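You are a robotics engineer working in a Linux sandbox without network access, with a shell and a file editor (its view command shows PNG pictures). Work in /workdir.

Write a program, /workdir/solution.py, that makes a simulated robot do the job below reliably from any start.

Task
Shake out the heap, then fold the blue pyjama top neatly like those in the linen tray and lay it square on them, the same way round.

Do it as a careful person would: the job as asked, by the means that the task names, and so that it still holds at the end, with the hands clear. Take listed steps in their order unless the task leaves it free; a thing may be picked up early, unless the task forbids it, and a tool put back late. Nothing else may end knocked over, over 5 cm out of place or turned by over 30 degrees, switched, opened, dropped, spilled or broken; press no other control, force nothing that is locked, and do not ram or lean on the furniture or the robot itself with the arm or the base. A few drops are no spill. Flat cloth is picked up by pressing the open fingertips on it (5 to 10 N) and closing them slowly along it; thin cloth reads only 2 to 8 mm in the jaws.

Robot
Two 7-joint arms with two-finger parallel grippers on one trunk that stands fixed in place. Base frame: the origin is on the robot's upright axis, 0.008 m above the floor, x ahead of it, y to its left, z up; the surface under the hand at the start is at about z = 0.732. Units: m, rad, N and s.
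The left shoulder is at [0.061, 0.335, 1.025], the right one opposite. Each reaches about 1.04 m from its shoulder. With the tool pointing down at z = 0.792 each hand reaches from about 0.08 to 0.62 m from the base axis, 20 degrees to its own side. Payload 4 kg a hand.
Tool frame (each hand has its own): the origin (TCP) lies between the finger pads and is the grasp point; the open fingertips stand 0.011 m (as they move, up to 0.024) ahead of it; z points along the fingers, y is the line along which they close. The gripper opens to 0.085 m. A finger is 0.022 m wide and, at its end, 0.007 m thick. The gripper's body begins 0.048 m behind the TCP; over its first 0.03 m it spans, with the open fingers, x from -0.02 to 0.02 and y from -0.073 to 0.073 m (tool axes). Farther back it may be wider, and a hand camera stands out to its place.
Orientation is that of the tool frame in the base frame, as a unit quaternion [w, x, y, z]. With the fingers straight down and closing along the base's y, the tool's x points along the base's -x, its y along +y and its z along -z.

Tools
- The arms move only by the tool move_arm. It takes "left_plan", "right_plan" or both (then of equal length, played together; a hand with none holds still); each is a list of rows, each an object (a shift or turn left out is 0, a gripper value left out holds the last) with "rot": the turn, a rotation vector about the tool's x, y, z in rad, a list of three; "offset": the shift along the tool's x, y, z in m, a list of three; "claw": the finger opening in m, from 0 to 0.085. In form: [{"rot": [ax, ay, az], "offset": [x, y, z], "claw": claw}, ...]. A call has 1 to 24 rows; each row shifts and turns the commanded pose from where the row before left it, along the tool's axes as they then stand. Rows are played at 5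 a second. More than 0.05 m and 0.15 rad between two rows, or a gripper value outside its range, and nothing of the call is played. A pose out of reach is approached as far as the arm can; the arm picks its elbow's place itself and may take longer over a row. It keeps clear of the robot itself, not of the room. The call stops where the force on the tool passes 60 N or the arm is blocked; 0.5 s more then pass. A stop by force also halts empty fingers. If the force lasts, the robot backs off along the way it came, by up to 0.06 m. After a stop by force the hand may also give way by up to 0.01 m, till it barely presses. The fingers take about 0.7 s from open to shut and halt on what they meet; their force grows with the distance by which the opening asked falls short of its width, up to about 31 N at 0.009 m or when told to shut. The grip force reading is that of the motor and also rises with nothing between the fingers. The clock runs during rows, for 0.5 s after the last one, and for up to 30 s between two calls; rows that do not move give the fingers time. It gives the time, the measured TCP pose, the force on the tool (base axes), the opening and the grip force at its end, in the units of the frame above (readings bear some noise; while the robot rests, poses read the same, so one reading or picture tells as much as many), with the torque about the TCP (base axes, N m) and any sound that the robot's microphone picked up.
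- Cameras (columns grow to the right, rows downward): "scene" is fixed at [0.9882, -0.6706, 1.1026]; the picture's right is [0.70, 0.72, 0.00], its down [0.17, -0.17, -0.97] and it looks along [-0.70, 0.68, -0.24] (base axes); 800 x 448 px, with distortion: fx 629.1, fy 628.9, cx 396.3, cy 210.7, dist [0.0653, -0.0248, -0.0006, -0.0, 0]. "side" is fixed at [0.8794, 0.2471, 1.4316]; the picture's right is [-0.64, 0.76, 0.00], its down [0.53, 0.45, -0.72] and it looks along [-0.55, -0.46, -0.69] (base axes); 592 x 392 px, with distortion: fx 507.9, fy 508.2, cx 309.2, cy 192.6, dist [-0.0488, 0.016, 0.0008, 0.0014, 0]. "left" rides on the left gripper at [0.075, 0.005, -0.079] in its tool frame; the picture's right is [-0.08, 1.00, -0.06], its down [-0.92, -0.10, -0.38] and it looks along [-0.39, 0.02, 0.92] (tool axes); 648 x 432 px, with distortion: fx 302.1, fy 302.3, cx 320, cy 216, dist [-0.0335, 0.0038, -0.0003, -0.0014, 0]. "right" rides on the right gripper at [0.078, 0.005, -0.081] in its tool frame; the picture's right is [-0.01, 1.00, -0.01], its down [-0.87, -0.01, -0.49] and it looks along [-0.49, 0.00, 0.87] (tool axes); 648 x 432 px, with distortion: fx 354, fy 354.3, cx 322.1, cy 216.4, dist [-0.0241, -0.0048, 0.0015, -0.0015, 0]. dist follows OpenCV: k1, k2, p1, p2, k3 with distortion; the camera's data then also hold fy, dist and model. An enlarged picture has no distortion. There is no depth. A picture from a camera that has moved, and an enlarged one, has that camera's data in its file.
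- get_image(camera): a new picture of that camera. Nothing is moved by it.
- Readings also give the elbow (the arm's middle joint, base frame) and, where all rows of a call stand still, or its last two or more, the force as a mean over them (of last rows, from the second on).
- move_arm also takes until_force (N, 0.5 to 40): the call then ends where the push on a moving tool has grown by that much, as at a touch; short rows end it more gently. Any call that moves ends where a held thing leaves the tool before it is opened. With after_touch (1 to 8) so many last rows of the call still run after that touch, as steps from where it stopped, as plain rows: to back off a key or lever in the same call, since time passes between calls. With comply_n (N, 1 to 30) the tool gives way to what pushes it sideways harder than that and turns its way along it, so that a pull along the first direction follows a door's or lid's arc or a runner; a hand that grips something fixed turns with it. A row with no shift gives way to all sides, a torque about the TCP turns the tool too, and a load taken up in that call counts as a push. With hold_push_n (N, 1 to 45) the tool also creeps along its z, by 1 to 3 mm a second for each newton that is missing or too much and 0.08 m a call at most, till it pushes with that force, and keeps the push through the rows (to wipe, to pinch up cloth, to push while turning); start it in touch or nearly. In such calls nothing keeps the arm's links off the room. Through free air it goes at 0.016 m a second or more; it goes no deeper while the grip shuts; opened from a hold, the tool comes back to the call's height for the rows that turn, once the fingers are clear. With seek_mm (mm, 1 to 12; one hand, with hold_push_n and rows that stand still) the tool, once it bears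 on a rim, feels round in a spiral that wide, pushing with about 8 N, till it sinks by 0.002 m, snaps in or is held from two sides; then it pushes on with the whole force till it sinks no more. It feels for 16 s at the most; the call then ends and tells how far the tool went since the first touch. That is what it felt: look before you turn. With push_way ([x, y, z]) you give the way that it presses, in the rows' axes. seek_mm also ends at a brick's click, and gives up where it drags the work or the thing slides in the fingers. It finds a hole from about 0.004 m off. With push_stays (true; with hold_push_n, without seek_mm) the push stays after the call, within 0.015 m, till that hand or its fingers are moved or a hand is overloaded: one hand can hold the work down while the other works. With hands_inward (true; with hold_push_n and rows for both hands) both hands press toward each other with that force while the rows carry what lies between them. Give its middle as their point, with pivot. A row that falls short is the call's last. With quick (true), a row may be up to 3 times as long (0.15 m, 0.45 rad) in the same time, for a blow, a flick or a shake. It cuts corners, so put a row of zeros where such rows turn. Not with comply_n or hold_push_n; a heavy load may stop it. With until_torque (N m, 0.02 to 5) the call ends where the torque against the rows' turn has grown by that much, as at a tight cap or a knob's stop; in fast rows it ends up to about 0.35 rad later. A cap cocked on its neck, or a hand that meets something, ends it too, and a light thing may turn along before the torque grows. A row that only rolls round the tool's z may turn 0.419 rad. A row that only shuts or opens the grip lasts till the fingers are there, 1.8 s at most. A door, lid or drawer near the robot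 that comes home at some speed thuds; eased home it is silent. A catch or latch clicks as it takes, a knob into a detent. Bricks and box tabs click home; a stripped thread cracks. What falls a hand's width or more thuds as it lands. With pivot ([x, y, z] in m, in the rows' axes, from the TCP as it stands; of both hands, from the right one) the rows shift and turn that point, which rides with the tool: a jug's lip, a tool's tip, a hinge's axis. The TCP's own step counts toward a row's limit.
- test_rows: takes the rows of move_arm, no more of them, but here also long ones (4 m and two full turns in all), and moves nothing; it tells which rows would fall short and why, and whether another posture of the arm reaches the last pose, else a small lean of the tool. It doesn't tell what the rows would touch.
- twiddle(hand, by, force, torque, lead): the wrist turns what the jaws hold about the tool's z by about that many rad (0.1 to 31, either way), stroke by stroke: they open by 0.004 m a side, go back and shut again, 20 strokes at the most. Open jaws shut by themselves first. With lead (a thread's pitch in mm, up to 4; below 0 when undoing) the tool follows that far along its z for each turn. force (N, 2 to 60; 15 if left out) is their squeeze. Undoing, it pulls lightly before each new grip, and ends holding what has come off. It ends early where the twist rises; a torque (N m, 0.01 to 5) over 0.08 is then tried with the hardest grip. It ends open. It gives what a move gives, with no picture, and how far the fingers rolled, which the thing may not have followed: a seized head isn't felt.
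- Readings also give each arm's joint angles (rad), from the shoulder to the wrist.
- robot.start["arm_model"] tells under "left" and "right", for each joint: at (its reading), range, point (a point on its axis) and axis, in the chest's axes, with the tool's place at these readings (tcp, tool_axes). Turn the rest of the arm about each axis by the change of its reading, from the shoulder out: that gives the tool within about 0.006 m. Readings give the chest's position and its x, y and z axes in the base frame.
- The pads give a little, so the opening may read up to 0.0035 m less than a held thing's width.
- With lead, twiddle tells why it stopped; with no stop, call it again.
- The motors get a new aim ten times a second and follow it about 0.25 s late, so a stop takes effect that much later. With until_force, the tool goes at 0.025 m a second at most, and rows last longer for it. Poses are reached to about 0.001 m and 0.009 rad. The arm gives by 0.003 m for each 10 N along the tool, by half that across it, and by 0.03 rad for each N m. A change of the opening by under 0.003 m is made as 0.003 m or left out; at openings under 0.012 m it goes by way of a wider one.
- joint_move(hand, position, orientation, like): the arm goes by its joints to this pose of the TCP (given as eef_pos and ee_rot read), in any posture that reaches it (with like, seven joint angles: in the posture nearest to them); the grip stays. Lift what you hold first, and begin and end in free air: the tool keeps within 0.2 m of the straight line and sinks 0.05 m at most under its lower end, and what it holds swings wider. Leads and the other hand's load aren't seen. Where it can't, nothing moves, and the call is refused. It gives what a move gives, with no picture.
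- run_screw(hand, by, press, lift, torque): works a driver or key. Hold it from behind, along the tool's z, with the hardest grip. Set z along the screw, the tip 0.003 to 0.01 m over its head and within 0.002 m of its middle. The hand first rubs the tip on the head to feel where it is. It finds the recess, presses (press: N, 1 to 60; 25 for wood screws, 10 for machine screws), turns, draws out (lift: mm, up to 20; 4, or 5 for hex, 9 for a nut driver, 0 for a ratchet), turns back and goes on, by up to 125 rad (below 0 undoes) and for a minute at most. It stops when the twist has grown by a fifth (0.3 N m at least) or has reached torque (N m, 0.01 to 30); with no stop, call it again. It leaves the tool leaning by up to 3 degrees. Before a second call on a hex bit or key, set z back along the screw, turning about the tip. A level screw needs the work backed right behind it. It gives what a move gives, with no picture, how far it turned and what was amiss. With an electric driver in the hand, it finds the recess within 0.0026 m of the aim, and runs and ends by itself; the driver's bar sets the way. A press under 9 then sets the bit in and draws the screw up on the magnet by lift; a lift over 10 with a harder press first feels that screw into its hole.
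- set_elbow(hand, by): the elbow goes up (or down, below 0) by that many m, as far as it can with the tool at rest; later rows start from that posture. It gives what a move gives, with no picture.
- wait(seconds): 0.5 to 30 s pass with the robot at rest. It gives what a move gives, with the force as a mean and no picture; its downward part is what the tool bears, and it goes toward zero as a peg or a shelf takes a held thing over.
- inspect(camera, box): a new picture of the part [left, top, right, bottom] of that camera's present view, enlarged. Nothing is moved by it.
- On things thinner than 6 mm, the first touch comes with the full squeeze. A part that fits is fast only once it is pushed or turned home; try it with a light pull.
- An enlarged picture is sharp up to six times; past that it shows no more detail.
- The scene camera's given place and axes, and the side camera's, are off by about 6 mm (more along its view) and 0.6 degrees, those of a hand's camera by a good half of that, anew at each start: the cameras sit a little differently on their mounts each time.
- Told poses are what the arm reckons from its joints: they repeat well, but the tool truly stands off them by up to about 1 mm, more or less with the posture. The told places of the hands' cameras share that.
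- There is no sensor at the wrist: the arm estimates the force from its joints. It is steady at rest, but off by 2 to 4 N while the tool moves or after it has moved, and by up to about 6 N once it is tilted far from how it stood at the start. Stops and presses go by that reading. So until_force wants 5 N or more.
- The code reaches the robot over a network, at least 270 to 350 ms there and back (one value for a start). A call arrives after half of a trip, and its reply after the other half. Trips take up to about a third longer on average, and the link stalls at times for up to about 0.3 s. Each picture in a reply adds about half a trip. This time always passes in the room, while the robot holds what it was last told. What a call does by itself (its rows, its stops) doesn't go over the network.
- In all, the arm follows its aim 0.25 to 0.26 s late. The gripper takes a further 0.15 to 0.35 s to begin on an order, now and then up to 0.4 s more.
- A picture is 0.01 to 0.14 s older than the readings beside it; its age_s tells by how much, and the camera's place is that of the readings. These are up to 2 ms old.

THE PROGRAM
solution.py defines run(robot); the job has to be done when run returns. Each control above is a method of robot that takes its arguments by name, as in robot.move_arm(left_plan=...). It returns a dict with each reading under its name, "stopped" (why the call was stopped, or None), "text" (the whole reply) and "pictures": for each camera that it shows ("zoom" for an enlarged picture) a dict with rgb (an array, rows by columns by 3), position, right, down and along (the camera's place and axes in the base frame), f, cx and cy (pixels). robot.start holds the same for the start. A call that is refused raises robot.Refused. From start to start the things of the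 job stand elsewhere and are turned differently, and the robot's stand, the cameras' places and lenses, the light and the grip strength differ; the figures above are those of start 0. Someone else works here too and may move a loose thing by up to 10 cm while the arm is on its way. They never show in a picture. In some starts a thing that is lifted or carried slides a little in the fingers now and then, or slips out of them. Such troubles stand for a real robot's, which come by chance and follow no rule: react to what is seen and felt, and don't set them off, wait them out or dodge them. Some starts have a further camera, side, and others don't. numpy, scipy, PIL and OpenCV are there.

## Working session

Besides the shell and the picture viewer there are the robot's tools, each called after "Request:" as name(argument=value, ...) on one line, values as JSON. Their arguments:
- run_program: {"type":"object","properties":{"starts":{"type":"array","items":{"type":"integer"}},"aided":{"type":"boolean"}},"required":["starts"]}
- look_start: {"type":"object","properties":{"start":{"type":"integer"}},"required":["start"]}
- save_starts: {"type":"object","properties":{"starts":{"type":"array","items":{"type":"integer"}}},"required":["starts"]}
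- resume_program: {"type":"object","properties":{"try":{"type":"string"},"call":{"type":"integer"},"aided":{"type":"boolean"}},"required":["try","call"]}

Start 0 reads:
time: 0.0
left_eef_pos: [0.4492, 0.1004, 1.0676]
left_ee_rot: [0.001, -0.002, 1.0, 0.0]
left_contact_force: [0.0, 0.0, 0.0]
left_torque: [0.0, 0.0, 0.0]
left_width: 0.0851
left_grasp_force: 0.1
left_joint angles: [0.237, 0.377, -0.442, 1.36, 0.159, 1.44, 2.466]
left_elbow: [0.209, 0.3, 1.4169]
right_eef_pos: [0.4974, -0.38, 1.022]
right_ee_rot: [0.0, -0.001, 1.0, 0.0]
right_contact_force: [0.0, 0.0, 0.0]
right_torque: [0.0, 0.0, 0.0]
right_width: 0.0851
right_grasp_force: 0.0
right_joint angles: [0.613, 0.499, 1.145, 1.552, -0.459, 1.389, -2.571]
right_elbow: [0.234, -0.219, 1.3911]
chest position: [-0.0002, -0.0, 1.0247]
chest axes: [[1.0, 0.0004, 0.0], [-0.0004, 1.0, 0.0], [0.0, 0.0, 1.0]]
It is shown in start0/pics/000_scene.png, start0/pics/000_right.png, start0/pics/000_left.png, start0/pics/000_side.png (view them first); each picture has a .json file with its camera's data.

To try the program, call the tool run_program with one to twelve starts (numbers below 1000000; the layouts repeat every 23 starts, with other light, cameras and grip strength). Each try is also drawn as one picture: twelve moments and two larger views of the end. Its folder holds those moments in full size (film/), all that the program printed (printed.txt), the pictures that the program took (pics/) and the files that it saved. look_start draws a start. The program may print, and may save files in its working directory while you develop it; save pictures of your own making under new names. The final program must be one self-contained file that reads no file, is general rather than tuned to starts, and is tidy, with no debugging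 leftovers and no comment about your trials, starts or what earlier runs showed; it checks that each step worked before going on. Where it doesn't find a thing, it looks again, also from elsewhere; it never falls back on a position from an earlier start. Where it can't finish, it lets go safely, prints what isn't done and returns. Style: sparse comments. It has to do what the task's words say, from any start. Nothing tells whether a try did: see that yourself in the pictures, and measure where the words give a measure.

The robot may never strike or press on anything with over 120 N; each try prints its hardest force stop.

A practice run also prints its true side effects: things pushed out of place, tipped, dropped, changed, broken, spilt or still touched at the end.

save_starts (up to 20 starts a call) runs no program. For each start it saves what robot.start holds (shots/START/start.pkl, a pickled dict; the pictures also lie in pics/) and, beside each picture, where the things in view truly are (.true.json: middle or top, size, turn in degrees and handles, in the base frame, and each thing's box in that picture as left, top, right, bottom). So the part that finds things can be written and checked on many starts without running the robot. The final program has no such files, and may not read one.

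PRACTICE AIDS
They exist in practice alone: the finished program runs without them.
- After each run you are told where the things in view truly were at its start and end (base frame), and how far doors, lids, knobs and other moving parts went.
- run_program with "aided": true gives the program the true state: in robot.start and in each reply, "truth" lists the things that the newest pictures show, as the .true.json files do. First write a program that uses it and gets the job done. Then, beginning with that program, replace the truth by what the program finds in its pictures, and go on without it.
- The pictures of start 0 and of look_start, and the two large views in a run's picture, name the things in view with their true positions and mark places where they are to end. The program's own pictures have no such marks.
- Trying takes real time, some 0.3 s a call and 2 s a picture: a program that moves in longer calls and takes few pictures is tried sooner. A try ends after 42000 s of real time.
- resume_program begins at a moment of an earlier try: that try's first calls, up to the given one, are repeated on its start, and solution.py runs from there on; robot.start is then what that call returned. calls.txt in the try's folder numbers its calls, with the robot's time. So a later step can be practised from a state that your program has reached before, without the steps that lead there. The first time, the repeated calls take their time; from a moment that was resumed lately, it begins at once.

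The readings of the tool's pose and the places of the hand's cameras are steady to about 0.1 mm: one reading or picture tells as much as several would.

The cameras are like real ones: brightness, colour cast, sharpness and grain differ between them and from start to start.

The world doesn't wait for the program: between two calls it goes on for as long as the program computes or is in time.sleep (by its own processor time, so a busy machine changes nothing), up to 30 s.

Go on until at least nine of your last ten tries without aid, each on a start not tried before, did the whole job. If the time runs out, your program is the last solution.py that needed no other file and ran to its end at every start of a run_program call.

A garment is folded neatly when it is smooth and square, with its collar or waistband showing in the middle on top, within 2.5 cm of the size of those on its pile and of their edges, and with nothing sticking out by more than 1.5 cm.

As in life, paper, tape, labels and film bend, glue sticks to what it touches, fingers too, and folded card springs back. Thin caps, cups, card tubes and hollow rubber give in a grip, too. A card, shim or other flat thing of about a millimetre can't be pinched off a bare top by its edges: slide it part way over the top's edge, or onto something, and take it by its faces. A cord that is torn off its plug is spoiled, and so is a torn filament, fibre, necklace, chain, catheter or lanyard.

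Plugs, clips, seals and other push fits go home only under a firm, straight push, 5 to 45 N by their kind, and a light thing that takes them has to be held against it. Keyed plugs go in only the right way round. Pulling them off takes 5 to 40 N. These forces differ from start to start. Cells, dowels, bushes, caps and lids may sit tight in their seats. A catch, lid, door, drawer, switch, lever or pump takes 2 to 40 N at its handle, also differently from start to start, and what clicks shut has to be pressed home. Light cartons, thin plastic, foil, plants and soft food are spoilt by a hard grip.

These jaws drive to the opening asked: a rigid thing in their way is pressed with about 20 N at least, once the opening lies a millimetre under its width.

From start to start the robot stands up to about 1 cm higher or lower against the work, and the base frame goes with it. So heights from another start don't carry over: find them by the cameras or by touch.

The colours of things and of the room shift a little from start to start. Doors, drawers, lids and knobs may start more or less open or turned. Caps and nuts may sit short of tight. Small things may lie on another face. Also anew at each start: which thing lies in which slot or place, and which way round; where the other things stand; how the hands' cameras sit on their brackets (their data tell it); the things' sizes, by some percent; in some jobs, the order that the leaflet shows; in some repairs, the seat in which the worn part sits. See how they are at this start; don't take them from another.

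```bash
cd /workdir; ls -laR . | head -50; cat start0/pics/*.json; nproc; free -g; python3 -c "import cv2, numpy, scipy; print(cv2.__version__, numpy.__version__, scipy.__version__)"; pip list 2>/dev/null
```

```text
.:
total 16
drwxr-xr-x  4 agent agent 4096 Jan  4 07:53 .
drwxr-xr-x 22 root  root  4096 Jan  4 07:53 ..
drwxr-xr-x  2 agent agent 4096 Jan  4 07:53 pics
drwxr-xr-x  3 agent agent 4096 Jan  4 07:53 start0

./pics:
total 8
drwxr-xr-x 2 agent agent 4096 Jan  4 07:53 .
drwxr-xr-x 4 agent agent 4096 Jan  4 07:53 ..

./start0:
total 12
drwxr-xr-x 3 agent agent 4096 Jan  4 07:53 .
drwxr-xr-x 4 agent agent 4096 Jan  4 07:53 ..
drwxr-xr-x 2 agent agent 4096 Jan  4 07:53 pics

./start0/pics:
total 1412
drwxr-xr-x 2 agent agent   4096 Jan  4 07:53 .
drwxr-xr-x 3 agent agent   4096 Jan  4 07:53 ..
-rw-r--r-- 1 agent agent    277 Jan  1  1970 000_left.json
-rw-r--r-- 1 agent agent 291928 Jan  1  1970 000_left.png
-rw-r--r-- 1 agent agent    276 Jan  1  1970 000_right.json
-rw-r--r-- 1 agent agent 287172 Jan  1  1970 000_right.png
-rw-r--r-- 1 agent agent    275 Jan  1  1970 000_scene.json
-rw-r--r-- 1 agent agent 472411 Jan  1  1970 000_scene.png
-rw-r--r-- 1 agent agent    275 Jan  1  1970 000_side.json
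-rw-r--r-- 1 agent agent 356974 Jan  1  1970 000_side.png
{"position": [0.3738, 0.1044, 1.1467], "right": [0.0768, 0.9954, 0.0572], "down": [0.9174, -0.093, 0.3869], "along": [0.3905, 0.0228, -0.9204], "f": 302.1, "cx": 320.0, "cy": 216.0, "fy": 302.3, "dist": [-0.0335, 0.0038, -0.0003, -0.0014, 0], "model": "radial", "age_s": 0.028}{"position": [0.4187, -0.3758, 1.1039], "right": [0.0058, 1.0, 0.0086], "down": [0.8719, -0.0093, 0.4896], "along": [0.4896, 0.0047, -0.8719], "f": 354.0, "cx": 322.1, "cy": 216.4, "fy": 354.3, "dist": [-0.0241, -0.0048, 0.0015, -0.0015, 0], "model": "radial", "age_s": 0.026}{"position": [0.9882, -0.6706, 1.1026], "right": [0.6969, 0.7172, 0.0], "down": [0.1712, -0.1664, -0.9711], "along": [-0.6965, 0.6767, -0.2387], "f": 629.1, "cx": 396.3, "cy": 210.7, "fy": 628.9, "dist": [0.0653, -0.0248, -0.0006, -0.0, 0], "model": "radial", "age_s": 0.092}{"position": [0.8794, 0.2471, 1.4316], "right": [-0.6449, 0.7643, 0.0], "down": [0.5301, 0.4473, -0.7204], "along": [-0.5506, -0.4645, -0.6936], "f": 507.9, "cx": 309.2, "cy": 192.6, "fy": 508.2, "dist": [-0.0488, 0.016, 0.0008, 0.0014, 0], "model": "radial", "age_s": 0.107}2
               total        used        free      shared  buff/cache   available
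Mem:               3           0           3           0           0           3
Swap:              0           0           0
4.12.0 2.3.5 1.16.1
```

View /workdir/start0/pics/000_scene.png

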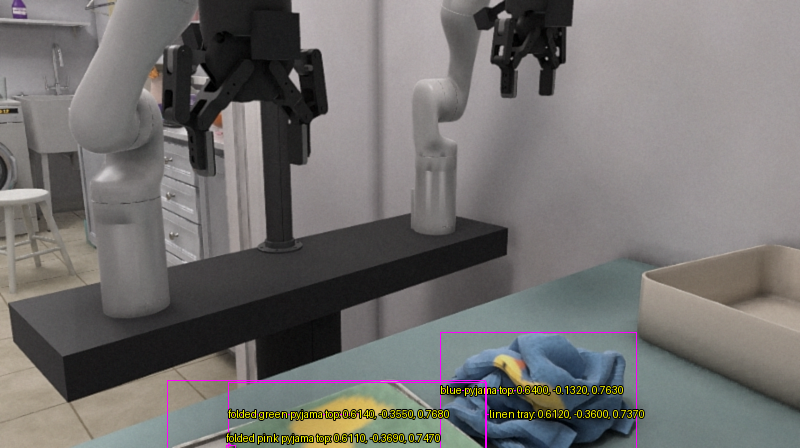

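View /workdir/start0/pics/000_side.png

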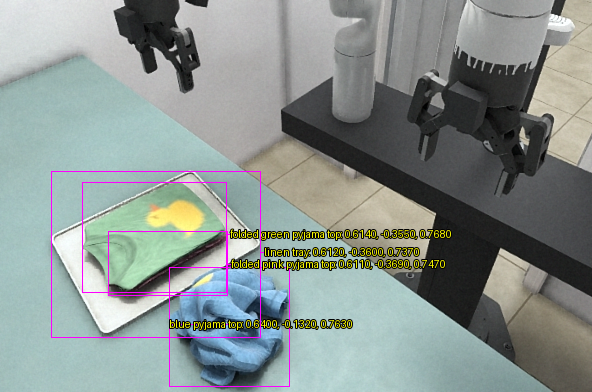

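View /workdir/start0/pics/000_left.png

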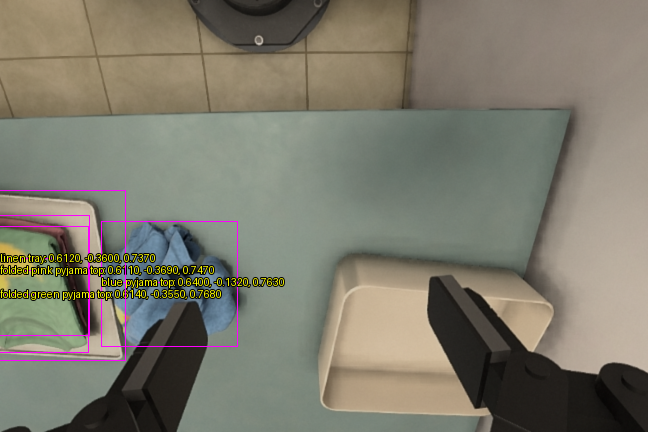

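View /workdir/start0/pics/000_right.png

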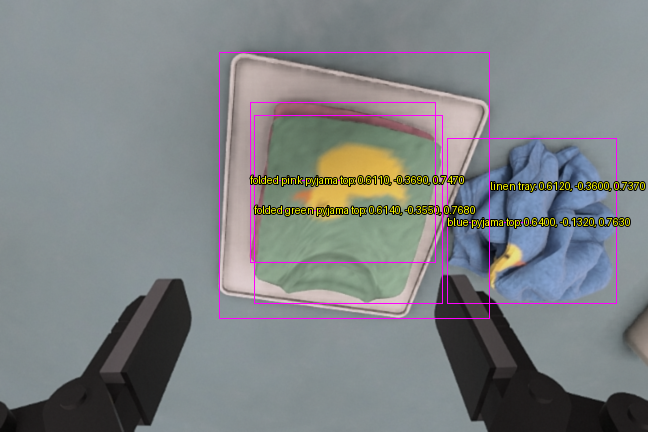

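Request:
save_starts(starts=[0,1,2,3,4,5,6,7,8,9,10,11,12,13,14,15,16,17,18,19])

```text
shots/0: start.pkl, pics/000_scene.true.json, pics/000_right.true.json, pics/000_left.true.json, pics/000_side.true.json
shots/1: start.pkl, pics/000_scene.true.json, pics/000_right.true.json, pics/000_left.true.json, pics/000_side.true.json
shots/2: start.pkl, pics/000_scene.true.json, pics/000_right.true.json, pics/000_left.true.json, pics/000_side.true.json
shots/3: start.pkl, pics/000_scene.true.json, pics/000_right.true.json, pics/000_left.true.json, pics/000_side.true.json
shots/4: start.pkl, pics/000_scene.true.json, pics/000_right.true.json, pics/000_left.true.json, pics/000_side.true.json
shots/5: start.pkl, pics/000_scene.true.json, pics/000_right.true.json, pics/000_left.true.json, pics/000_side.true.json
shots/6: start.pkl, pics/000_scene.true.json, pics/000_right.true.json, pics/000_left.true.json, pics/000_side.true.json
shots/7: start.pkl, pics/000_scene.true.json, pics/000_right.true.json, pics/000_left.true.json, pics/000_side.true.json
shots/8: start.pkl, pics/000_scene.true.json, pics/000_right.true.json, pics/000_left.true.json, pics/000_side.true.json
shots/9: start.pkl, pics/000_scene.true.json, pics/000_right.true.json, pics/000_left.true.json, pics/000_side.true.json
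shots/10: start.pkl, pics/000_scene.true.json, pics/000_right.true.json, pics/000_left.true.json, pics/000_side.true.json
shots/11: start.pkl, pics/000_scene.true.json, pics/000_right.true.json, pics/000_left.true.json, pics/000_side.true.json
shots/12: start.pkl, pics/000_scene.true.json, pics/000_right.true.json, pics/000_left.true.json, pics/000_side.true.json
shots/13: start.pkl, pics/000_scene.true.json, pics/000_right.true.json, pics/000_left.true.json, pics/000_side.true.json
shots/14: start.pkl, pics/000_scene.true.json, pics/000_right.true.json, pics/000_left.true.json, pics/000_side.true.json
shots/15: start.pkl, pics/000_scene.true.json, pics/000_right.true.json, pics/000_left.true.json, pics/000_side.true.json
shots/16: start.pkl, pics/000_scene.true.json, pics/000_right.true.json, pics/000_left.true.json, pics/000_side.true.json
shots/17: start.pkl, pics/000_scene.true.json, pics/000_right.true.json, pics/000_left.true.json, pics/000_side.true.json
shots/18: start.pkl, pics/000_scene.true.json, pics/000_right.true.json, pics/000_left.true.json, pics/000_side.true.json
shots/19: start.pkl, pics/000_scene.true.json, pics/000_right.true.json, pics/000_left.true.json, pics/000_side.true.json
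```

```bash
cd /workdir; ls shots/0/pics; cat shots/0/pics/000_right.true.json; echo; cat shots/0/pics/000_left.true.json; echo; python3 -c "
import pickle
d=pickle.load(open('shots/0/start.pkl','rb'))
for k,v in d.items():
    if k=='pictures':
        for c,p in v.items(): print(c,{a:(b if a!='rgb' else b.shape) for a,b in p.items()})
    else: print(k,v)
"; python3 --version; which gcc g++ cc; python3 -c "import mujoco" ; python3 -c "import torch"; python3 -c "import matplotlib"; python3 -c "import numba"; python3 -c "import sklearn"
```

```text
000_left.json
000_left.png
000_left.true.json
000_right.json
000_right.png
000_right.true.json
000_scene.json
000_scene.png
000_scene.true.json
000_side.json
000_side.png
000_side.true.json
{"time_s": 0.0, "things": [{"name": "blue pyjama top", "centre": [0.64, -0.132, 0.763], "corners": [[0.693, -0.215, 0.736], [0.681, -0.037, 0.768], [0.537, -0.101, 0.737], [0.58, -0.221, 0.743]], "top_z": 0.831, "own_corners": [[0.722, -0.093, 0.733], [0.621, -0.112, 0.733], [0.549, -0.107, 0.733], [0.67, -0.189, 0.733]], "lies_open": 0.19, "neck": [0.547, -0.151, 0.738], "box": [447, 138, 616, 303]}, {"name": "folded green pyjama top", "centre": [0.614, -0.355, 0.768], "size": [0.189, 0.229, 0.021], "yaw": -100.0, "tilt": 0, "foot_top_z": [0.757, 0.778], "box": [254, 115, 442, 303]}, {"name": "folded pink pyjama top", "centre": [0.611, -0.369, 0.747], "size": [0.189, 0.229, 0.021], "yaw": -102.0, "tilt": 0, "foot_top_z": [0.734, 0.759], "box": [250, 102, 435, 262]}, {"name": "linen tray", "centre": [0.612, -0.36, 0.737], "size": [0.26, 0.3, 0.011], "yaw": -101.0, "tilt": 0, "foot_top_z": [0.732, 0.743], "box": [219, 52, 489, 318]}]}
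{"time_s": 0.0, "things": [{"name": "blue pyjama top", "centre": [0.64, -0.132, 0.763], "corners": [[0.693, -0.215, 0.736], [0.681, -0.037, 0.768], [0.537, -0.101, 0.737], [0.58, -0.221, 0.743]], "top_z": 0.831, "own_corners": [[0.722, -0.093, 0.733], [0.621, -0.112, 0.733], [0.549, -0.107, 0.733], [0.67, -0.189, 0.733]], "lies_open": 0.19, "neck": [0.547, -0.151, 0.738], "box": [101, 221, 237, 346]}, {"name": "folded green pyjama top", "centre": [0.614, -0.355, 0.768], "size": [0.189, 0.229, 0.021], "yaw": -100.0, "tilt": 0, "foot_top_z": [0.757, 0.778], "box": [-20, 226, 88, 352]}, {"name": "folded pink pyjama top", "centre": [0.611, -0.369, 0.747], "size": [0.189, 0.229, 0.021], "yaw": -102.0, "tilt": 0, "foot_top_z": [0.734, 0.759], "box": [-20, 215, 89, 335]}, {"name": "linen tray", "centre": [0.612, -0.36, 0.737], "size": [0.26, 0.3, 0.011], "yaw": -101.0, "tilt": 0, "foot_top_z": [0.732, 0.743], "box": [-20, 190, 125, 360]}]}
stopped None
text time: 0.0
left_eef_pos: [0.4492, 0.1004, 1.0676]
left_ee_rot: [0.001, -0.002, 1.0, 0.0]
left_contact_force: [0.0, 0.0, 0.0]
left_torque: [0.0, 0.0, 0.0]
left_width: 0.0851
left_grasp_force: 0.1
left_joint angles: [0.237, 0.377, -0.442, 1.36, 0.159, 1.44, 2.466]
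left_elbow: [0.209, 0.3, 1.4169]
right_eef_pos: [0.4974, -0.38, 1.022]
right_ee_rot: [0.0, -0.001, 1.0, 0.0]
right_contact_force: [0.0, 0.0, 0.0]
right_torque: [0.0, 0.0, 0.0]
right_width: 0.0851
right_grasp_force: 0.0
right_joint angles: [0.613, 0.499, 1.145, 1.552, -0.459, 1.389, -2.571]
right_elbow: [0.234, -0.219, 1.3911]
chest position: [-0.0002, -0.0, 1.0247]
chest axes: [[1.0, 0.0004, 0.0], [-0.0004, 1.0, 0.0], [0.0, 0.0, 1.0]]
time 0.0
left_eef_pos [0.4492, 0.1004, 1.0676]
left_ee_rot [0.001, -0.002, 1.0, 0.0]
left_contact_force [0.0, 0.0, 0.0]
left_torque [0.0, 0.0, 0.0]
left_width 0.0851
left_grasp_force 0.1
left_joint angles [0.237, 0.377, -0.442, 1.36, 0.159, 1.44, 2.466]
left_elbow [0.209, 0.3, 1.4169]
right_eef_pos [0.4974, -0.38, 1.022]
right_ee_rot [0.0, -0.001, 1.0, 0.0]
right_contact_force [0.0, 0.0, 0.0]
right_torque [0.0, 0.0, 0.0]
right_width 0.0851
right_grasp_force 0.0
right_joint angles [0.613, 0.499, 1.145, 1.552, -0.459, 1.389, -2.571]
right_elbow [0.234, -0.219, 1.3911]
chest position [-0.0002, -0.0, 1.0247]
chest axes [[1.0, 0.0004, 0.0], [-0.0004, 1.0, 0.0], [0.0, 0.0, 1.0]]
scene {'position': array([ 0.9882, -0.6706,  1.1026]), 'right': array([0.6969, 0.7172, 0.    ]), 'down': array([ 0.1712, -0.1664, -0.9711]), 'along': array([-0.6965,  0.6767, -0.2387]), 'f': 629.1, 'cx': 396.3, 'cy': 210.7, 'fy': 628.9, 'dist': array([ 0.0653, -0.0248, -0.0006, -0.    ,  0.    ]), 'model': 'radial', 'age_s': 0.092, 'rgb': (448, 800, 3)}
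right {'position': array([ 0.4187, -0.3758,  1.1039]), 'right': array([0.0058, 1.    , 0.0086]), 'down': array([ 0.8719, -0.0093,  0.4896]), 'along': array([ 0.4896,  0.0047, -0.8719]), 'f': 354.0, 'cx': 322.1, 'cy': 216.4, 'fy': 354.3, 'dist': array([-0.0241, -0.0048,  0.0015, -0.0015,  0.    ]), 'model': 'radial', 'age_s': 0.026, 'rgb': (432, 648, 3)}
left {'position': array([0.3738, 0.1044, 1.1467]), 'right': array([0.0768, 0.9954, 0.0572]), 'down': array([ 0.9174, -0.093 ,  0.3869]), 'along': array([ 0.3905,  0.0228, -0.9204]), 'f': 302.1, 'cx': 320.0, 'cy': 216.0, 'fy': 302.3, 'dist': array([-0.0335,  0.0038, -0.0003, -0.0014,  0.    ]), 'model': 'radial', 'age_s': 0.028, 'rgb': (432, 648, 3)}
side {'position': array([0.8794, 0.2471, 1.4316]), 'right': array([-0.6449,  0.7643,  0.    ]), 'down': array([ 0.5301,  0.4473, -0.7204]), 'along': array([-0.5506, -0.4645, -0.6936]), 'f': 507.9, 'cx': 309.2, 'cy': 192.6, 'fy': 508.2, 'dist': array([-0.0488,  0.016 ,  0.0008,  0.0014,  0.    ]), 'model': 'radial', 'age_s': 0.107, 'rgb': (392, 592, 3)}
arm_model {'left': {'at': [0.23719, 0.37629, -0.44209, 1.36014, 0.1597, 1.43902, 2.46598], 'range': [[-3.05433, 3.05433], [-2.19911, 2.19911], [-3.05433, 3.05433], [0.03491, 2.53073], [-3.05433, 3.05433], [-2.04204, 2.04204], [-3.05433, 3.05433]], 'point': [[0.06, 0.33, -0.1284], [0.0613, 0.3352, 0.0], [0.1379, 0.3233, 0.1957], [0.2092, 0.3001, 0.3923], [0.367, 0.1663, 0.3662], [0.4491, 0.1007, 0.3524], [0.4491, 0.1005, 0.1849]], 'axis': [[0.0, 0.0, -1.0], [0.235, 0.972, 0.0], [0.3572, -0.0864, 0.93], [0.5992, 0.785, -0.1572], [0.7754, -0.6179, -0.1303], [0.6233, 0.782, 0.0004], [0.001, -0.0003, -1.0]], 'slides': [False, False, False, False, False, False, False], 'tcp': [0.4493, 0.1005, 0.0429], 'tool_axes': [[-1.0, -0.0026, -0.001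], [-0.0026, 1.0, -0.0003], [0.001, -0.0003, -1.0]]}, 'right': {'at': [0.61279, 0.49934, 1.14511, 1.5516, -0.45955, 1.38911, -2.57035], 'range': [[-3.05433, 3.05433], [-2.19911, 2.19911], [-3.05433, 3.05433], [0.03491, 2.53073], [-3.05433, 3.05433], [-2.04204, 2.04204], [-3.05433, 3.05433]], 'point': [[0.06, -0.33, -0.1284], [0.0631, -0.3344, 0.0], [0.1492, -0.2817, 0.1847], [0.2343, -0.2186, 0.3666], [0.4094, -0.3243, 0.3261], [0.4972, -0.3804, 0.307], [0.4973, -0.3802, 0.1395]], 'axis': [[0.0, 0.0, 1.0], [-0.5752, 0.818, 0.0], [-0.3918, -0.2754, -0.8779], [0.4166, 0.7977, -0.4362], [-0.8278, 0.5311, 0.1808], [0.5401, 0.8416, 0.0001], [0.0, -0.0002, 1.0]], 'slides': [False, False, False, False, False, False, False], 'tcp': [0.4973, -0.3802, -0.0025], 'tool_axes': [[-1.0, -0.0008, 0.0], [-0.0008, 1.0, 0.0002], [0.0, 0.0002, -1.0]]}}
Python 3.13.15which: no gcc in (/usr/local/sbin:/usr/local/bin:/usr/sbin:/usr/bin:/sbin:/bin)
which: no g++ in (/usr/local/sbin:/usr/local/bin:/usr/sbin:/usr/bin:/sbin:/bin)
which: no cc in (/usr/local/sbin:/usr/local/bin:/usr/sbin:/usr/bin:/sbin:/bin)
Traceback (most recent call last):
  File "<string>", line 1, in <module>
    import torch
ModuleNotFoundError: No module named 'torch'
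Traceback (most recent call last):
  File "<string>", line 1, in <module>
    import matplotlib
ModuleNotFoundError: No module named 'matplotlib'
Traceback (most recent call last):
  File "<string>", line 1, in <module>
    import numba
ModuleNotFoundError: No module named 'numba'
Traceback (most recent call last):
  File "<string>", line 1, in <module>
    import sklearn
ModuleNotFoundError: No module named 'sklearn'
```

```bash
cd /workdir; mkdir -p dev view; cat > dev/mont.py <<'E'
import pickle,cv2,numpy as np,json,glob
for a in range(0,20,5):
    rows=[]
    for s in range(a,a+5):
        d=pickle.load(open(f'shots/{s}/start.pkl','rb'))
        ims=[]
        for c in ['scene','side','left','right']:
            if c in d['pictures']: im=cv2.resize(d['pictures'][c]['rgb'][:,:,::-1],(450,300))
            else: im=np.zeros((300,450,3),np.uint8)
            cv2.putText(im,f'{s} {c}',(5,20),0,.7,(0,0,255),2)
            ims.append(im)
        rows.append(np.hstack(ims))
    cv2.imwrite(f'view/m{a}.jpg',np.vstack(rows))
for s in range(20):
    t={}
    for f in glob.glob(f'shots/{s}/pics/*.true.json'):
        j=json.load(open(f))
        for o in (j if isinstance(j,list) else j['things']): t[o['name']]={k:v for k,v in o.items() if k not in('box','name')}
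    print(s)
    for k,v in sorted(t.items()): print('   ',k,list(v.values()))
E
python3 dev/mont.py
```

```text
0
    blue pyjama top [[0.64, -0.132, 0.763], [[0.693, -0.215, 0.736], [0.681, -0.037, 0.768], [0.537, -0.101, 0.737], [0.58, -0.221, 0.743]], 0.831, [[0.722, -0.093, 0.733], [0.621, -0.112, 0.733], [0.549, -0.107, 0.733], [0.67, -0.189, 0.733]], 0.19, [0.547, -0.151, 0.738]]
    folded green pyjama top [[0.614, -0.355, 0.768], [0.189, 0.229, 0.021], -100.0, 0, [0.757, 0.778]]
    folded pink pyjama top [[0.611, -0.369, 0.747], [0.189, 0.229, 0.021], -102.0, 0, [0.734, 0.759]]
    linen tray [[0.612, -0.36, 0.737], [0.26, 0.3, 0.011], -101.0, 0, [0.732, 0.743]]
1
    blue pyjama top [[0.591, -0.058, 0.773], [[0.668, -0.128, 0.752], [0.653, 0.033, 0.764], [0.478, 0.006, 0.754], [0.515, -0.141, 0.753]], 0.844, [[0.508, -0.096, 0.744], [0.53, -0.057, 0.744], [0.557, 0.04, 0.748], [0.648, -0.113, 0.745]], 0.22, [0.619, 0.013, 0.759]]
    folded green pyjama top [[0.601, -0.392, 0.779], [0.189, 0.229, 0.021], -112.0, 0, [0.769, 0.789]]
    folded pink pyjama top [[0.596, -0.396, 0.758], [0.189, 0.229, 0.021], -115.0, 0, [0.745, 0.77]]
    linen tray [[0.598, -0.396, 0.748], [0.26, 0.3, 0.011], -114.0, 0, [0.743, 0.754]]
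2
    blue pyjama top [[0.649, -0.071, 0.767], [[0.76, -0.066, 0.75], [0.643, 0.036, 0.743], [0.544, -0.071, 0.739], [0.664, -0.173, 0.744]], 0.846, [[0.652, -0.124, 0.738], [0.636, -0.078, 0.739], [0.651, 0.036, 0.74], [0.734, -0.121, 0.738]], 0.2, [0.613, -0.029, 0.769]]
    folded green pyjama top [[0.619, -0.458, 0.773], [0.189, 0.229, 0.021], -101.0, 0, [0.763, 0.784]]
    folded pink pyjama top [[0.616, -0.472, 0.752], [0.189, 0.229, 0.021], -103.0, 0, [0.74, 0.764]]
    linen tray [[0.617, -0.463, 0.742], [0.26, 0.3, 0.011], -102.0, 0, [0.737, 0.748]]
    wash tub [[0.774, 0.263, 0.782], [0.32, 0.25, 0.09], -102.0, 0, [0.737, 0.827]]
3
    blue pyjama top [[0.63, -0.088, 0.774], [[0.751, -0.13, 0.757], [0.647, 0.022, 0.75], [0.536, -0.067, 0.744], [0.64, -0.191, 0.749]], 0.856, [[0.634, -0.141, 0.744], [0.621, -0.09, 0.744], [0.647, 0.022, 0.75], [0.704, -0.124, 0.743]], 0.19, [0.595, -0.059, 0.788]]
    folded green pyjama top [[0.635, -0.352, 0.778], [0.189, 0.229, 0.021], -94.0, 0, [0.768, 0.789]]
    folded pink pyjama top [[0.633, -0.362, 0.757], [0.189, 0.229, 0.021], -97.0, 0, [0.745, 0.77]]
    linen tray [[0.633, -0.357, 0.748], [0.26, 0.3, 0.011], -96.0, 0, [0.742, 0.753]]
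4
    blue pyjama top [[0.589, -0.024, 0.767], [[0.703, -0.061, 0.74], [0.646, 0.059, 0.744], [0.455, 0.005, 0.748], [0.512, -0.116, 0.743]], 0.83, [[0.644, 0.014, 0.74], [0.575, -0.023, 0.74], [0.522, -0.119, 0.74], [0.468, -0.039, 0.745]], 0.21, [0.604, -0.049, 0.784]]
    folded green pyjama top [[0.608, -0.401, 0.775], [0.189, 0.229, 0.021], -88.0, 0, [0.764, 0.785]]
    folded pink pyjama top [[0.609, -0.408, 0.754], [0.189, 0.229, 0.021], -90.0, 0, [0.741, 0.766]]
5
    blue pyjama top [[0.625, -0.078, 0.774], [[0.719, -0.158, 0.752], [0.735, -0.046, 0.76], [0.465, -0.037, 0.759], [0.492, -0.12, 0.752]], 0.838, [[0.719, -0.053, 0.751], [0.628, -0.063, 0.751], [0.476, -0.03, 0.75], [0.7, -0.138, 0.75]], 0.25, [0.53, -0.063, 0.755]]
    folded green pyjama top [[0.676, -0.424, 0.785], [0.189, 0.229, 0.021], -65.0, 0, [0.775, 0.796]]
    folded pink pyjama top [[0.679, -0.433, 0.764], [0.189, 0.229, 0.021], -68.0, 0, [0.752, 0.777]]
    linen tray [[0.677, -0.429, 0.755], [0.26, 0.3, 0.011], -67.0, 0, [0.749, 0.76]]
    wash tub [[0.771, 0.28, 0.794], [0.32, 0.25, 0.09], -72.0, 0, [0.749, 0.839]]
6
    blue pyjama top [[0.644, -0.067, 0.757], [[0.761, -0.14, 0.733], [0.65, 0.02, 0.752], [0.559, -0.034, 0.748], [0.6, -0.146, 0.751]], 0.821, [[0.588, -0.1, 0.732], [0.65, -0.102, 0.732], [0.727, -0.142, 0.741], [0.62, -0.011, 0.732]], 0.19, [0.748, -0.123, 0.736]]
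    folded green pyjama top [[0.664, -0.447, 0.767], [0.189, 0.229, 0.021], -93.0, 0, [0.756, 0.777]]
    folded pink pyjama top [[0.662, -0.458, 0.746], [0.189, 0.229, 0.021], -96.0, 0, [0.733, 0.758]]
    linen tray [[0.663, -0.452, 0.736], [0.26, 0.3, 0.011], -94.0, 0, [0.731, 0.742]]
    wash tub [[0.786, 0.307, 0.776], [0.32, 0.25, 0.09], -88.0, 0, [0.731, 0.821]]
7
    blue pyjama top [[0.603, -0.003, 0.78], [[0.705, 0.04, 0.753], [0.602, 0.091, 0.764], [0.475, 0.01, 0.756], [0.62, -0.095, 0.763]], 0.857, [[0.588, 0.056, 0.749], [0.609, 0.018, 0.75], [0.638, -0.035, 0.749], [0.489, -0.003, 0.749]], 0.2, [0.64, -0.055, 0.767]]
    folded green pyjama top [[0.645, -0.318, 0.784], [0.189, 0.229, 0.021], -78.0, 0, [0.774, 0.795]]
    folded pink pyjama top [[0.648, -0.322, 0.763], [0.189, 0.229, 0.021], -80.0, 0, [0.751, 0.775]]
    linen tray [[0.645, -0.323, 0.754], [0.26, 0.3, 0.011], -79.0, 0, [0.748, 0.759]]
8
    blue pyjama top [[0.607, -0.061, 0.758], [[0.716, -0.064, 0.736], [0.557, 0.046, 0.74], [0.505, -0.039, 0.732], [0.69, -0.179, 0.738]], 0.816, [[0.616, 0.003, 0.732], [0.6, -0.072, 0.756], [0.555, 0.029, 0.732], [0.681, -0.171, 0.732]], 0.21, [0.513, -0.033, 0.732]]
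    folded green pyjama top [[0.563, -0.381, 0.767], [0.189, 0.229, 0.021], -101.0, 0, [0.756, 0.777]]
    folded pink pyjama top [[0.559, -0.395, 0.746], [0.189, 0.229, 0.021], -103.0, 0, [0.733, 0.758]]
    linen tray [[0.561, -0.385, 0.736], [0.26, 0.3, 0.011], -102.0, 0, [0.731, 0.742]]
    wash tub [[0.806, 0.237, 0.776], [0.32, 0.25, 0.09], -106.0, 0, [0.731, 0.821]]
9
    blue pyjama top [[0.631, -0.132, 0.771], [[0.714, -0.036, 0.743], [0.615, -0.008, 0.743], [0.545, -0.166, 0.743], [0.653, -0.232, 0.752]], 0.858, [[0.7, -0.181, 0.74], [0.673, -0.129, 0.739], [0.619, -0.02, 0.739], [0.614, -0.217, 0.739]], 0.22, [0.621, -0.182, 0.74]]
    folded green pyjama top [[0.584, -0.491, 0.774], [0.189, 0.229, 0.021], -68.0, 0, [0.764, 0.785]]
    folded pink pyjama top [[0.585, -0.503, 0.753], [0.189, 0.229, 0.021], -71.0, 0, [0.741, 0.765]]
    linen tray [[0.584, -0.496, 0.743], [0.26, 0.3, 0.011], -69.0, 0, [0.738, 0.749]]
10
    blue pyjama top [[0.609, -0.024, 0.777], [[0.685, 0.053, 0.754], [0.575, 0.088, 0.752], [0.523, -0.095, 0.787], [0.658, -0.11, 0.751]], 0.838, [[0.57, -0.015, 0.748], [0.643, -0.002, 0.748], [0.679, -0.015, 0.751], [0.59, 0.066, 0.748]], 0.2, [0.692, -0.022, 0.765]]
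11
    blue pyjama top [[0.636, -0.103, 0.768], [[0.742, -0.082, 0.743], [0.612, 0.002, 0.742], [0.525, -0.106, 0.745], [0.655, -0.194, 0.745]], 0.863, [[0.636, -0.046, 0.736], [0.65, -0.088, 0.736], [0.647, -0.184, 0.736], [0.546, -0.061, 0.736]], 0.2, [0.663, -0.158, 0.752]]
    folded green pyjama top [[0.575, -0.434, 0.771], [0.189, 0.229, 0.021], -76.0, 0, [0.761, 0.781]]
    folded pink pyjama top [[0.577, -0.439, 0.75], [0.189, 0.229, 0.021], -79.0, 0, [0.737, 0.762]]
    wash tub [[0.85, 0.208, 0.78], [0.32, 0.25, 0.09], -100.0, 0, [0.735, 0.825]]
12
    blue pyjama top [[0.678, -0.137, 0.78], [[0.769, -0.121, 0.751], [0.677, -0.03, 0.756], [0.582, -0.096, 0.759], [0.726, -0.248, 0.751]], 0.864, [[0.615, -0.174, 0.751], [0.658, -0.172, 0.752], [0.745, -0.162, 0.75], [0.603, -0.094, 0.75]], 0.18, [0.727, -0.114, 0.753]]
    folded green pyjama top [[0.629, -0.476, 0.785], [0.189, 0.229, 0.021], -117.0, 0, [0.775, 0.796]]
    folded pink pyjama top [[0.622, -0.477, 0.764], [0.189, 0.229, 0.021], -120.0, 0, [0.752, 0.777]]
    linen tray [[0.625, -0.479, 0.755], [0.26, 0.3, 0.011], -118.0, 0, [0.749, 0.76]]
13
    blue pyjama top [[0.652, 0.081, 0.765], [[0.745, 0.145, 0.744], [0.56, 0.108, 0.733], [0.563, 0.022, 0.737], [0.711, 0.001, 0.734]], 0.841, [[0.706, 0.095, 0.745], [0.689, 0.119, 0.732], [0.573, 0.104, 0.732], [0.718, 0.125, 0.732]], 0.16, [0.675, 0.059, 0.735]]
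    folded green pyjama top [[0.705, -0.36, 0.767], [0.189, 0.229, 0.021], -105.0, 0, [0.757, 0.777]]
    folded pink pyjama top [[0.7, -0.364, 0.746], [0.189, 0.229, 0.021], -107.0, 0, [0.733, 0.758]]
    linen tray [[0.703, -0.364, 0.736], [0.26, 0.3, 0.011], -106.0, 0, [0.731, 0.742]]
    wash tub [[0.766, 0.39, 0.776], [0.32, 0.25, 0.09], -84.0, 0, [0.731, 0.821]]
14
    blue pyjama top [[0.663, -0.14, 0.762], [[0.753, -0.217, 0.737], [0.703, -0.059, 0.738], [0.565, -0.107, 0.774], [0.639, -0.233, 0.744]], 0.837, [[0.731, -0.15, 0.733], [0.71, -0.131, 0.733], [0.629, -0.075, 0.733], [0.728, -0.206, 0.733]], 0.19, [0.68, -0.168, 0.734]]
    folded green pyjama top [[0.628, -0.378, 0.768], [0.189, 0.229, 0.021], -116.0, 0, [0.758, 0.778]]
    folded pink pyjama top [[0.622, -0.381, 0.747], [0.189, 0.229, 0.021], -119.0, 0, [0.734, 0.759]]
    linen tray [[0.625, -0.382, 0.737], [0.26, 0.3, 0.011], -118.0, 0, [0.732, 0.743]]
15
    blue pyjama top [[0.667, -0.033, 0.773], [[0.729, -0.143, 0.747], [0.711, 0.056, 0.782], [0.579, 0.052, 0.749], [0.612, -0.126, 0.747]], 0.839, [[0.732, -0.039, 0.745], [0.651, -0.033, 0.745], [0.583, 0.033, 0.744], [0.712, -0.121, 0.744]], 0.22, [0.566, -0.027, 0.748]]
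    folded green pyjama top [[0.637, -0.364, 0.779], [0.189, 0.229, 0.021], -91.0, 0, [0.769, 0.79]]
    folded pink pyjama top [[0.636, -0.375, 0.758], [0.189, 0.229, 0.021], -93.0, 0, [0.746, 0.771]]
    linen tray [[0.636, -0.369, 0.749], [0.26, 0.3, 0.011], -92.0, 0, [0.743, 0.754]]
    wash tub [[0.799, 0.296, 0.788], [0.32, 0.25, 0.09], -67.0, 0, [0.743, 0.833]]
16
    blue pyjama top [[0.634, -0.022, 0.768], [[0.729, 0.007, 0.752], [0.579, 0.054, 0.749], [0.553, -0.07, 0.759], [0.676, -0.133, 0.748]], 0.842, [[0.653, -0.097, 0.739], [0.631, -0.046, 0.74], [0.566, 0.031, 0.739], [0.709, -0.03, 0.739]], 0.19, [0.609, 0.041, 0.748]]
    folded green pyjama top [[0.663, -0.348, 0.774], [0.189, 0.229, 0.021], -93.0, 0, [0.764, 0.785]]
    folded pink pyjama top [[0.661, -0.36, 0.753], [0.189, 0.229, 0.021], -96.0, 0, [0.741, 0.765]]
    linen tray [[0.662, -0.353, 0.743], [0.26, 0.3, 0.011], -94.0, 0, [0.738, 0.749]]
    wash tub [[0.789, 0.329, 0.783], [0.32, 0.25, 0.09], -89.0, 0, [0.738, 0.828]]
17
    blue pyjama top [[0.661, -0.082, 0.769], [[0.764, -0.121, 0.736], [0.671, 0.01, 0.741], [0.559, -0.064, 0.741], [0.656, -0.202, 0.746]], 0.851, [[0.672, -0.04, 0.736], [0.687, -0.091, 0.736], [0.66, -0.199, 0.736], [0.607, -0.038, 0.736]], 0.18, [0.658, -0.112, 0.791]]
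    folded green pyjama top [[0.647, -0.482, 0.771], [0.189, 0.229, 0.021], -96.0, 0, [0.76, 0.781]]
    folded pink pyjama top [[0.645, -0.491, 0.75], [0.189, 0.229, 0.021], -99.0, 0, [0.737, 0.762]]
    linen tray [[0.645, -0.486, 0.74], [0.26, 0.3, 0.011], -98.0, 0, [0.735, 0.746]]
    wash tub [[0.812, 0.222, 0.78], [0.32, 0.25, 0.09], -94.0, 0, [0.735, 0.825]]
18
    blue pyjama top [[0.657, -0.081, 0.776], [[0.748, -0.129, 0.748], [0.584, 0.014, 0.75], [0.551, -0.068, 0.747], [0.692, -0.207, 0.756]], 0.836, [[0.627, -0.108, 0.747], [0.666, -0.096, 0.786], [0.693, -0.189, 0.747], [0.599, -0.009, 0.747]], 0.19, [0.733, -0.116, 0.751]]
    folded green pyjama top [[0.632, -0.445, 0.782], [0.189, 0.229, 0.021], -112.0, 0, [0.772, 0.792]]
    folded pink pyjama top [[0.627, -0.45, 0.761], [0.189, 0.229, 0.021], -115.0, 0, [0.748, 0.773]]
    linen tray [[0.629, -0.449, 0.751], [0.26, 0.3, 0.011], -114.0, 0, [0.746, 0.757]]
19
    blue pyjama top [[0.607, -0.072, 0.768], [[0.708, -0.075, 0.741], [0.564, 0.001, 0.746], [0.477, -0.086, 0.756], [0.696, -0.165, 0.744]], 0.826, [[0.545, -0.07, 0.741], [0.579, -0.08, 0.741], [0.688, -0.146, 0.741], [0.506, -0.07, 0.74]], 0.2, [0.676, -0.07, 0.743]]
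```

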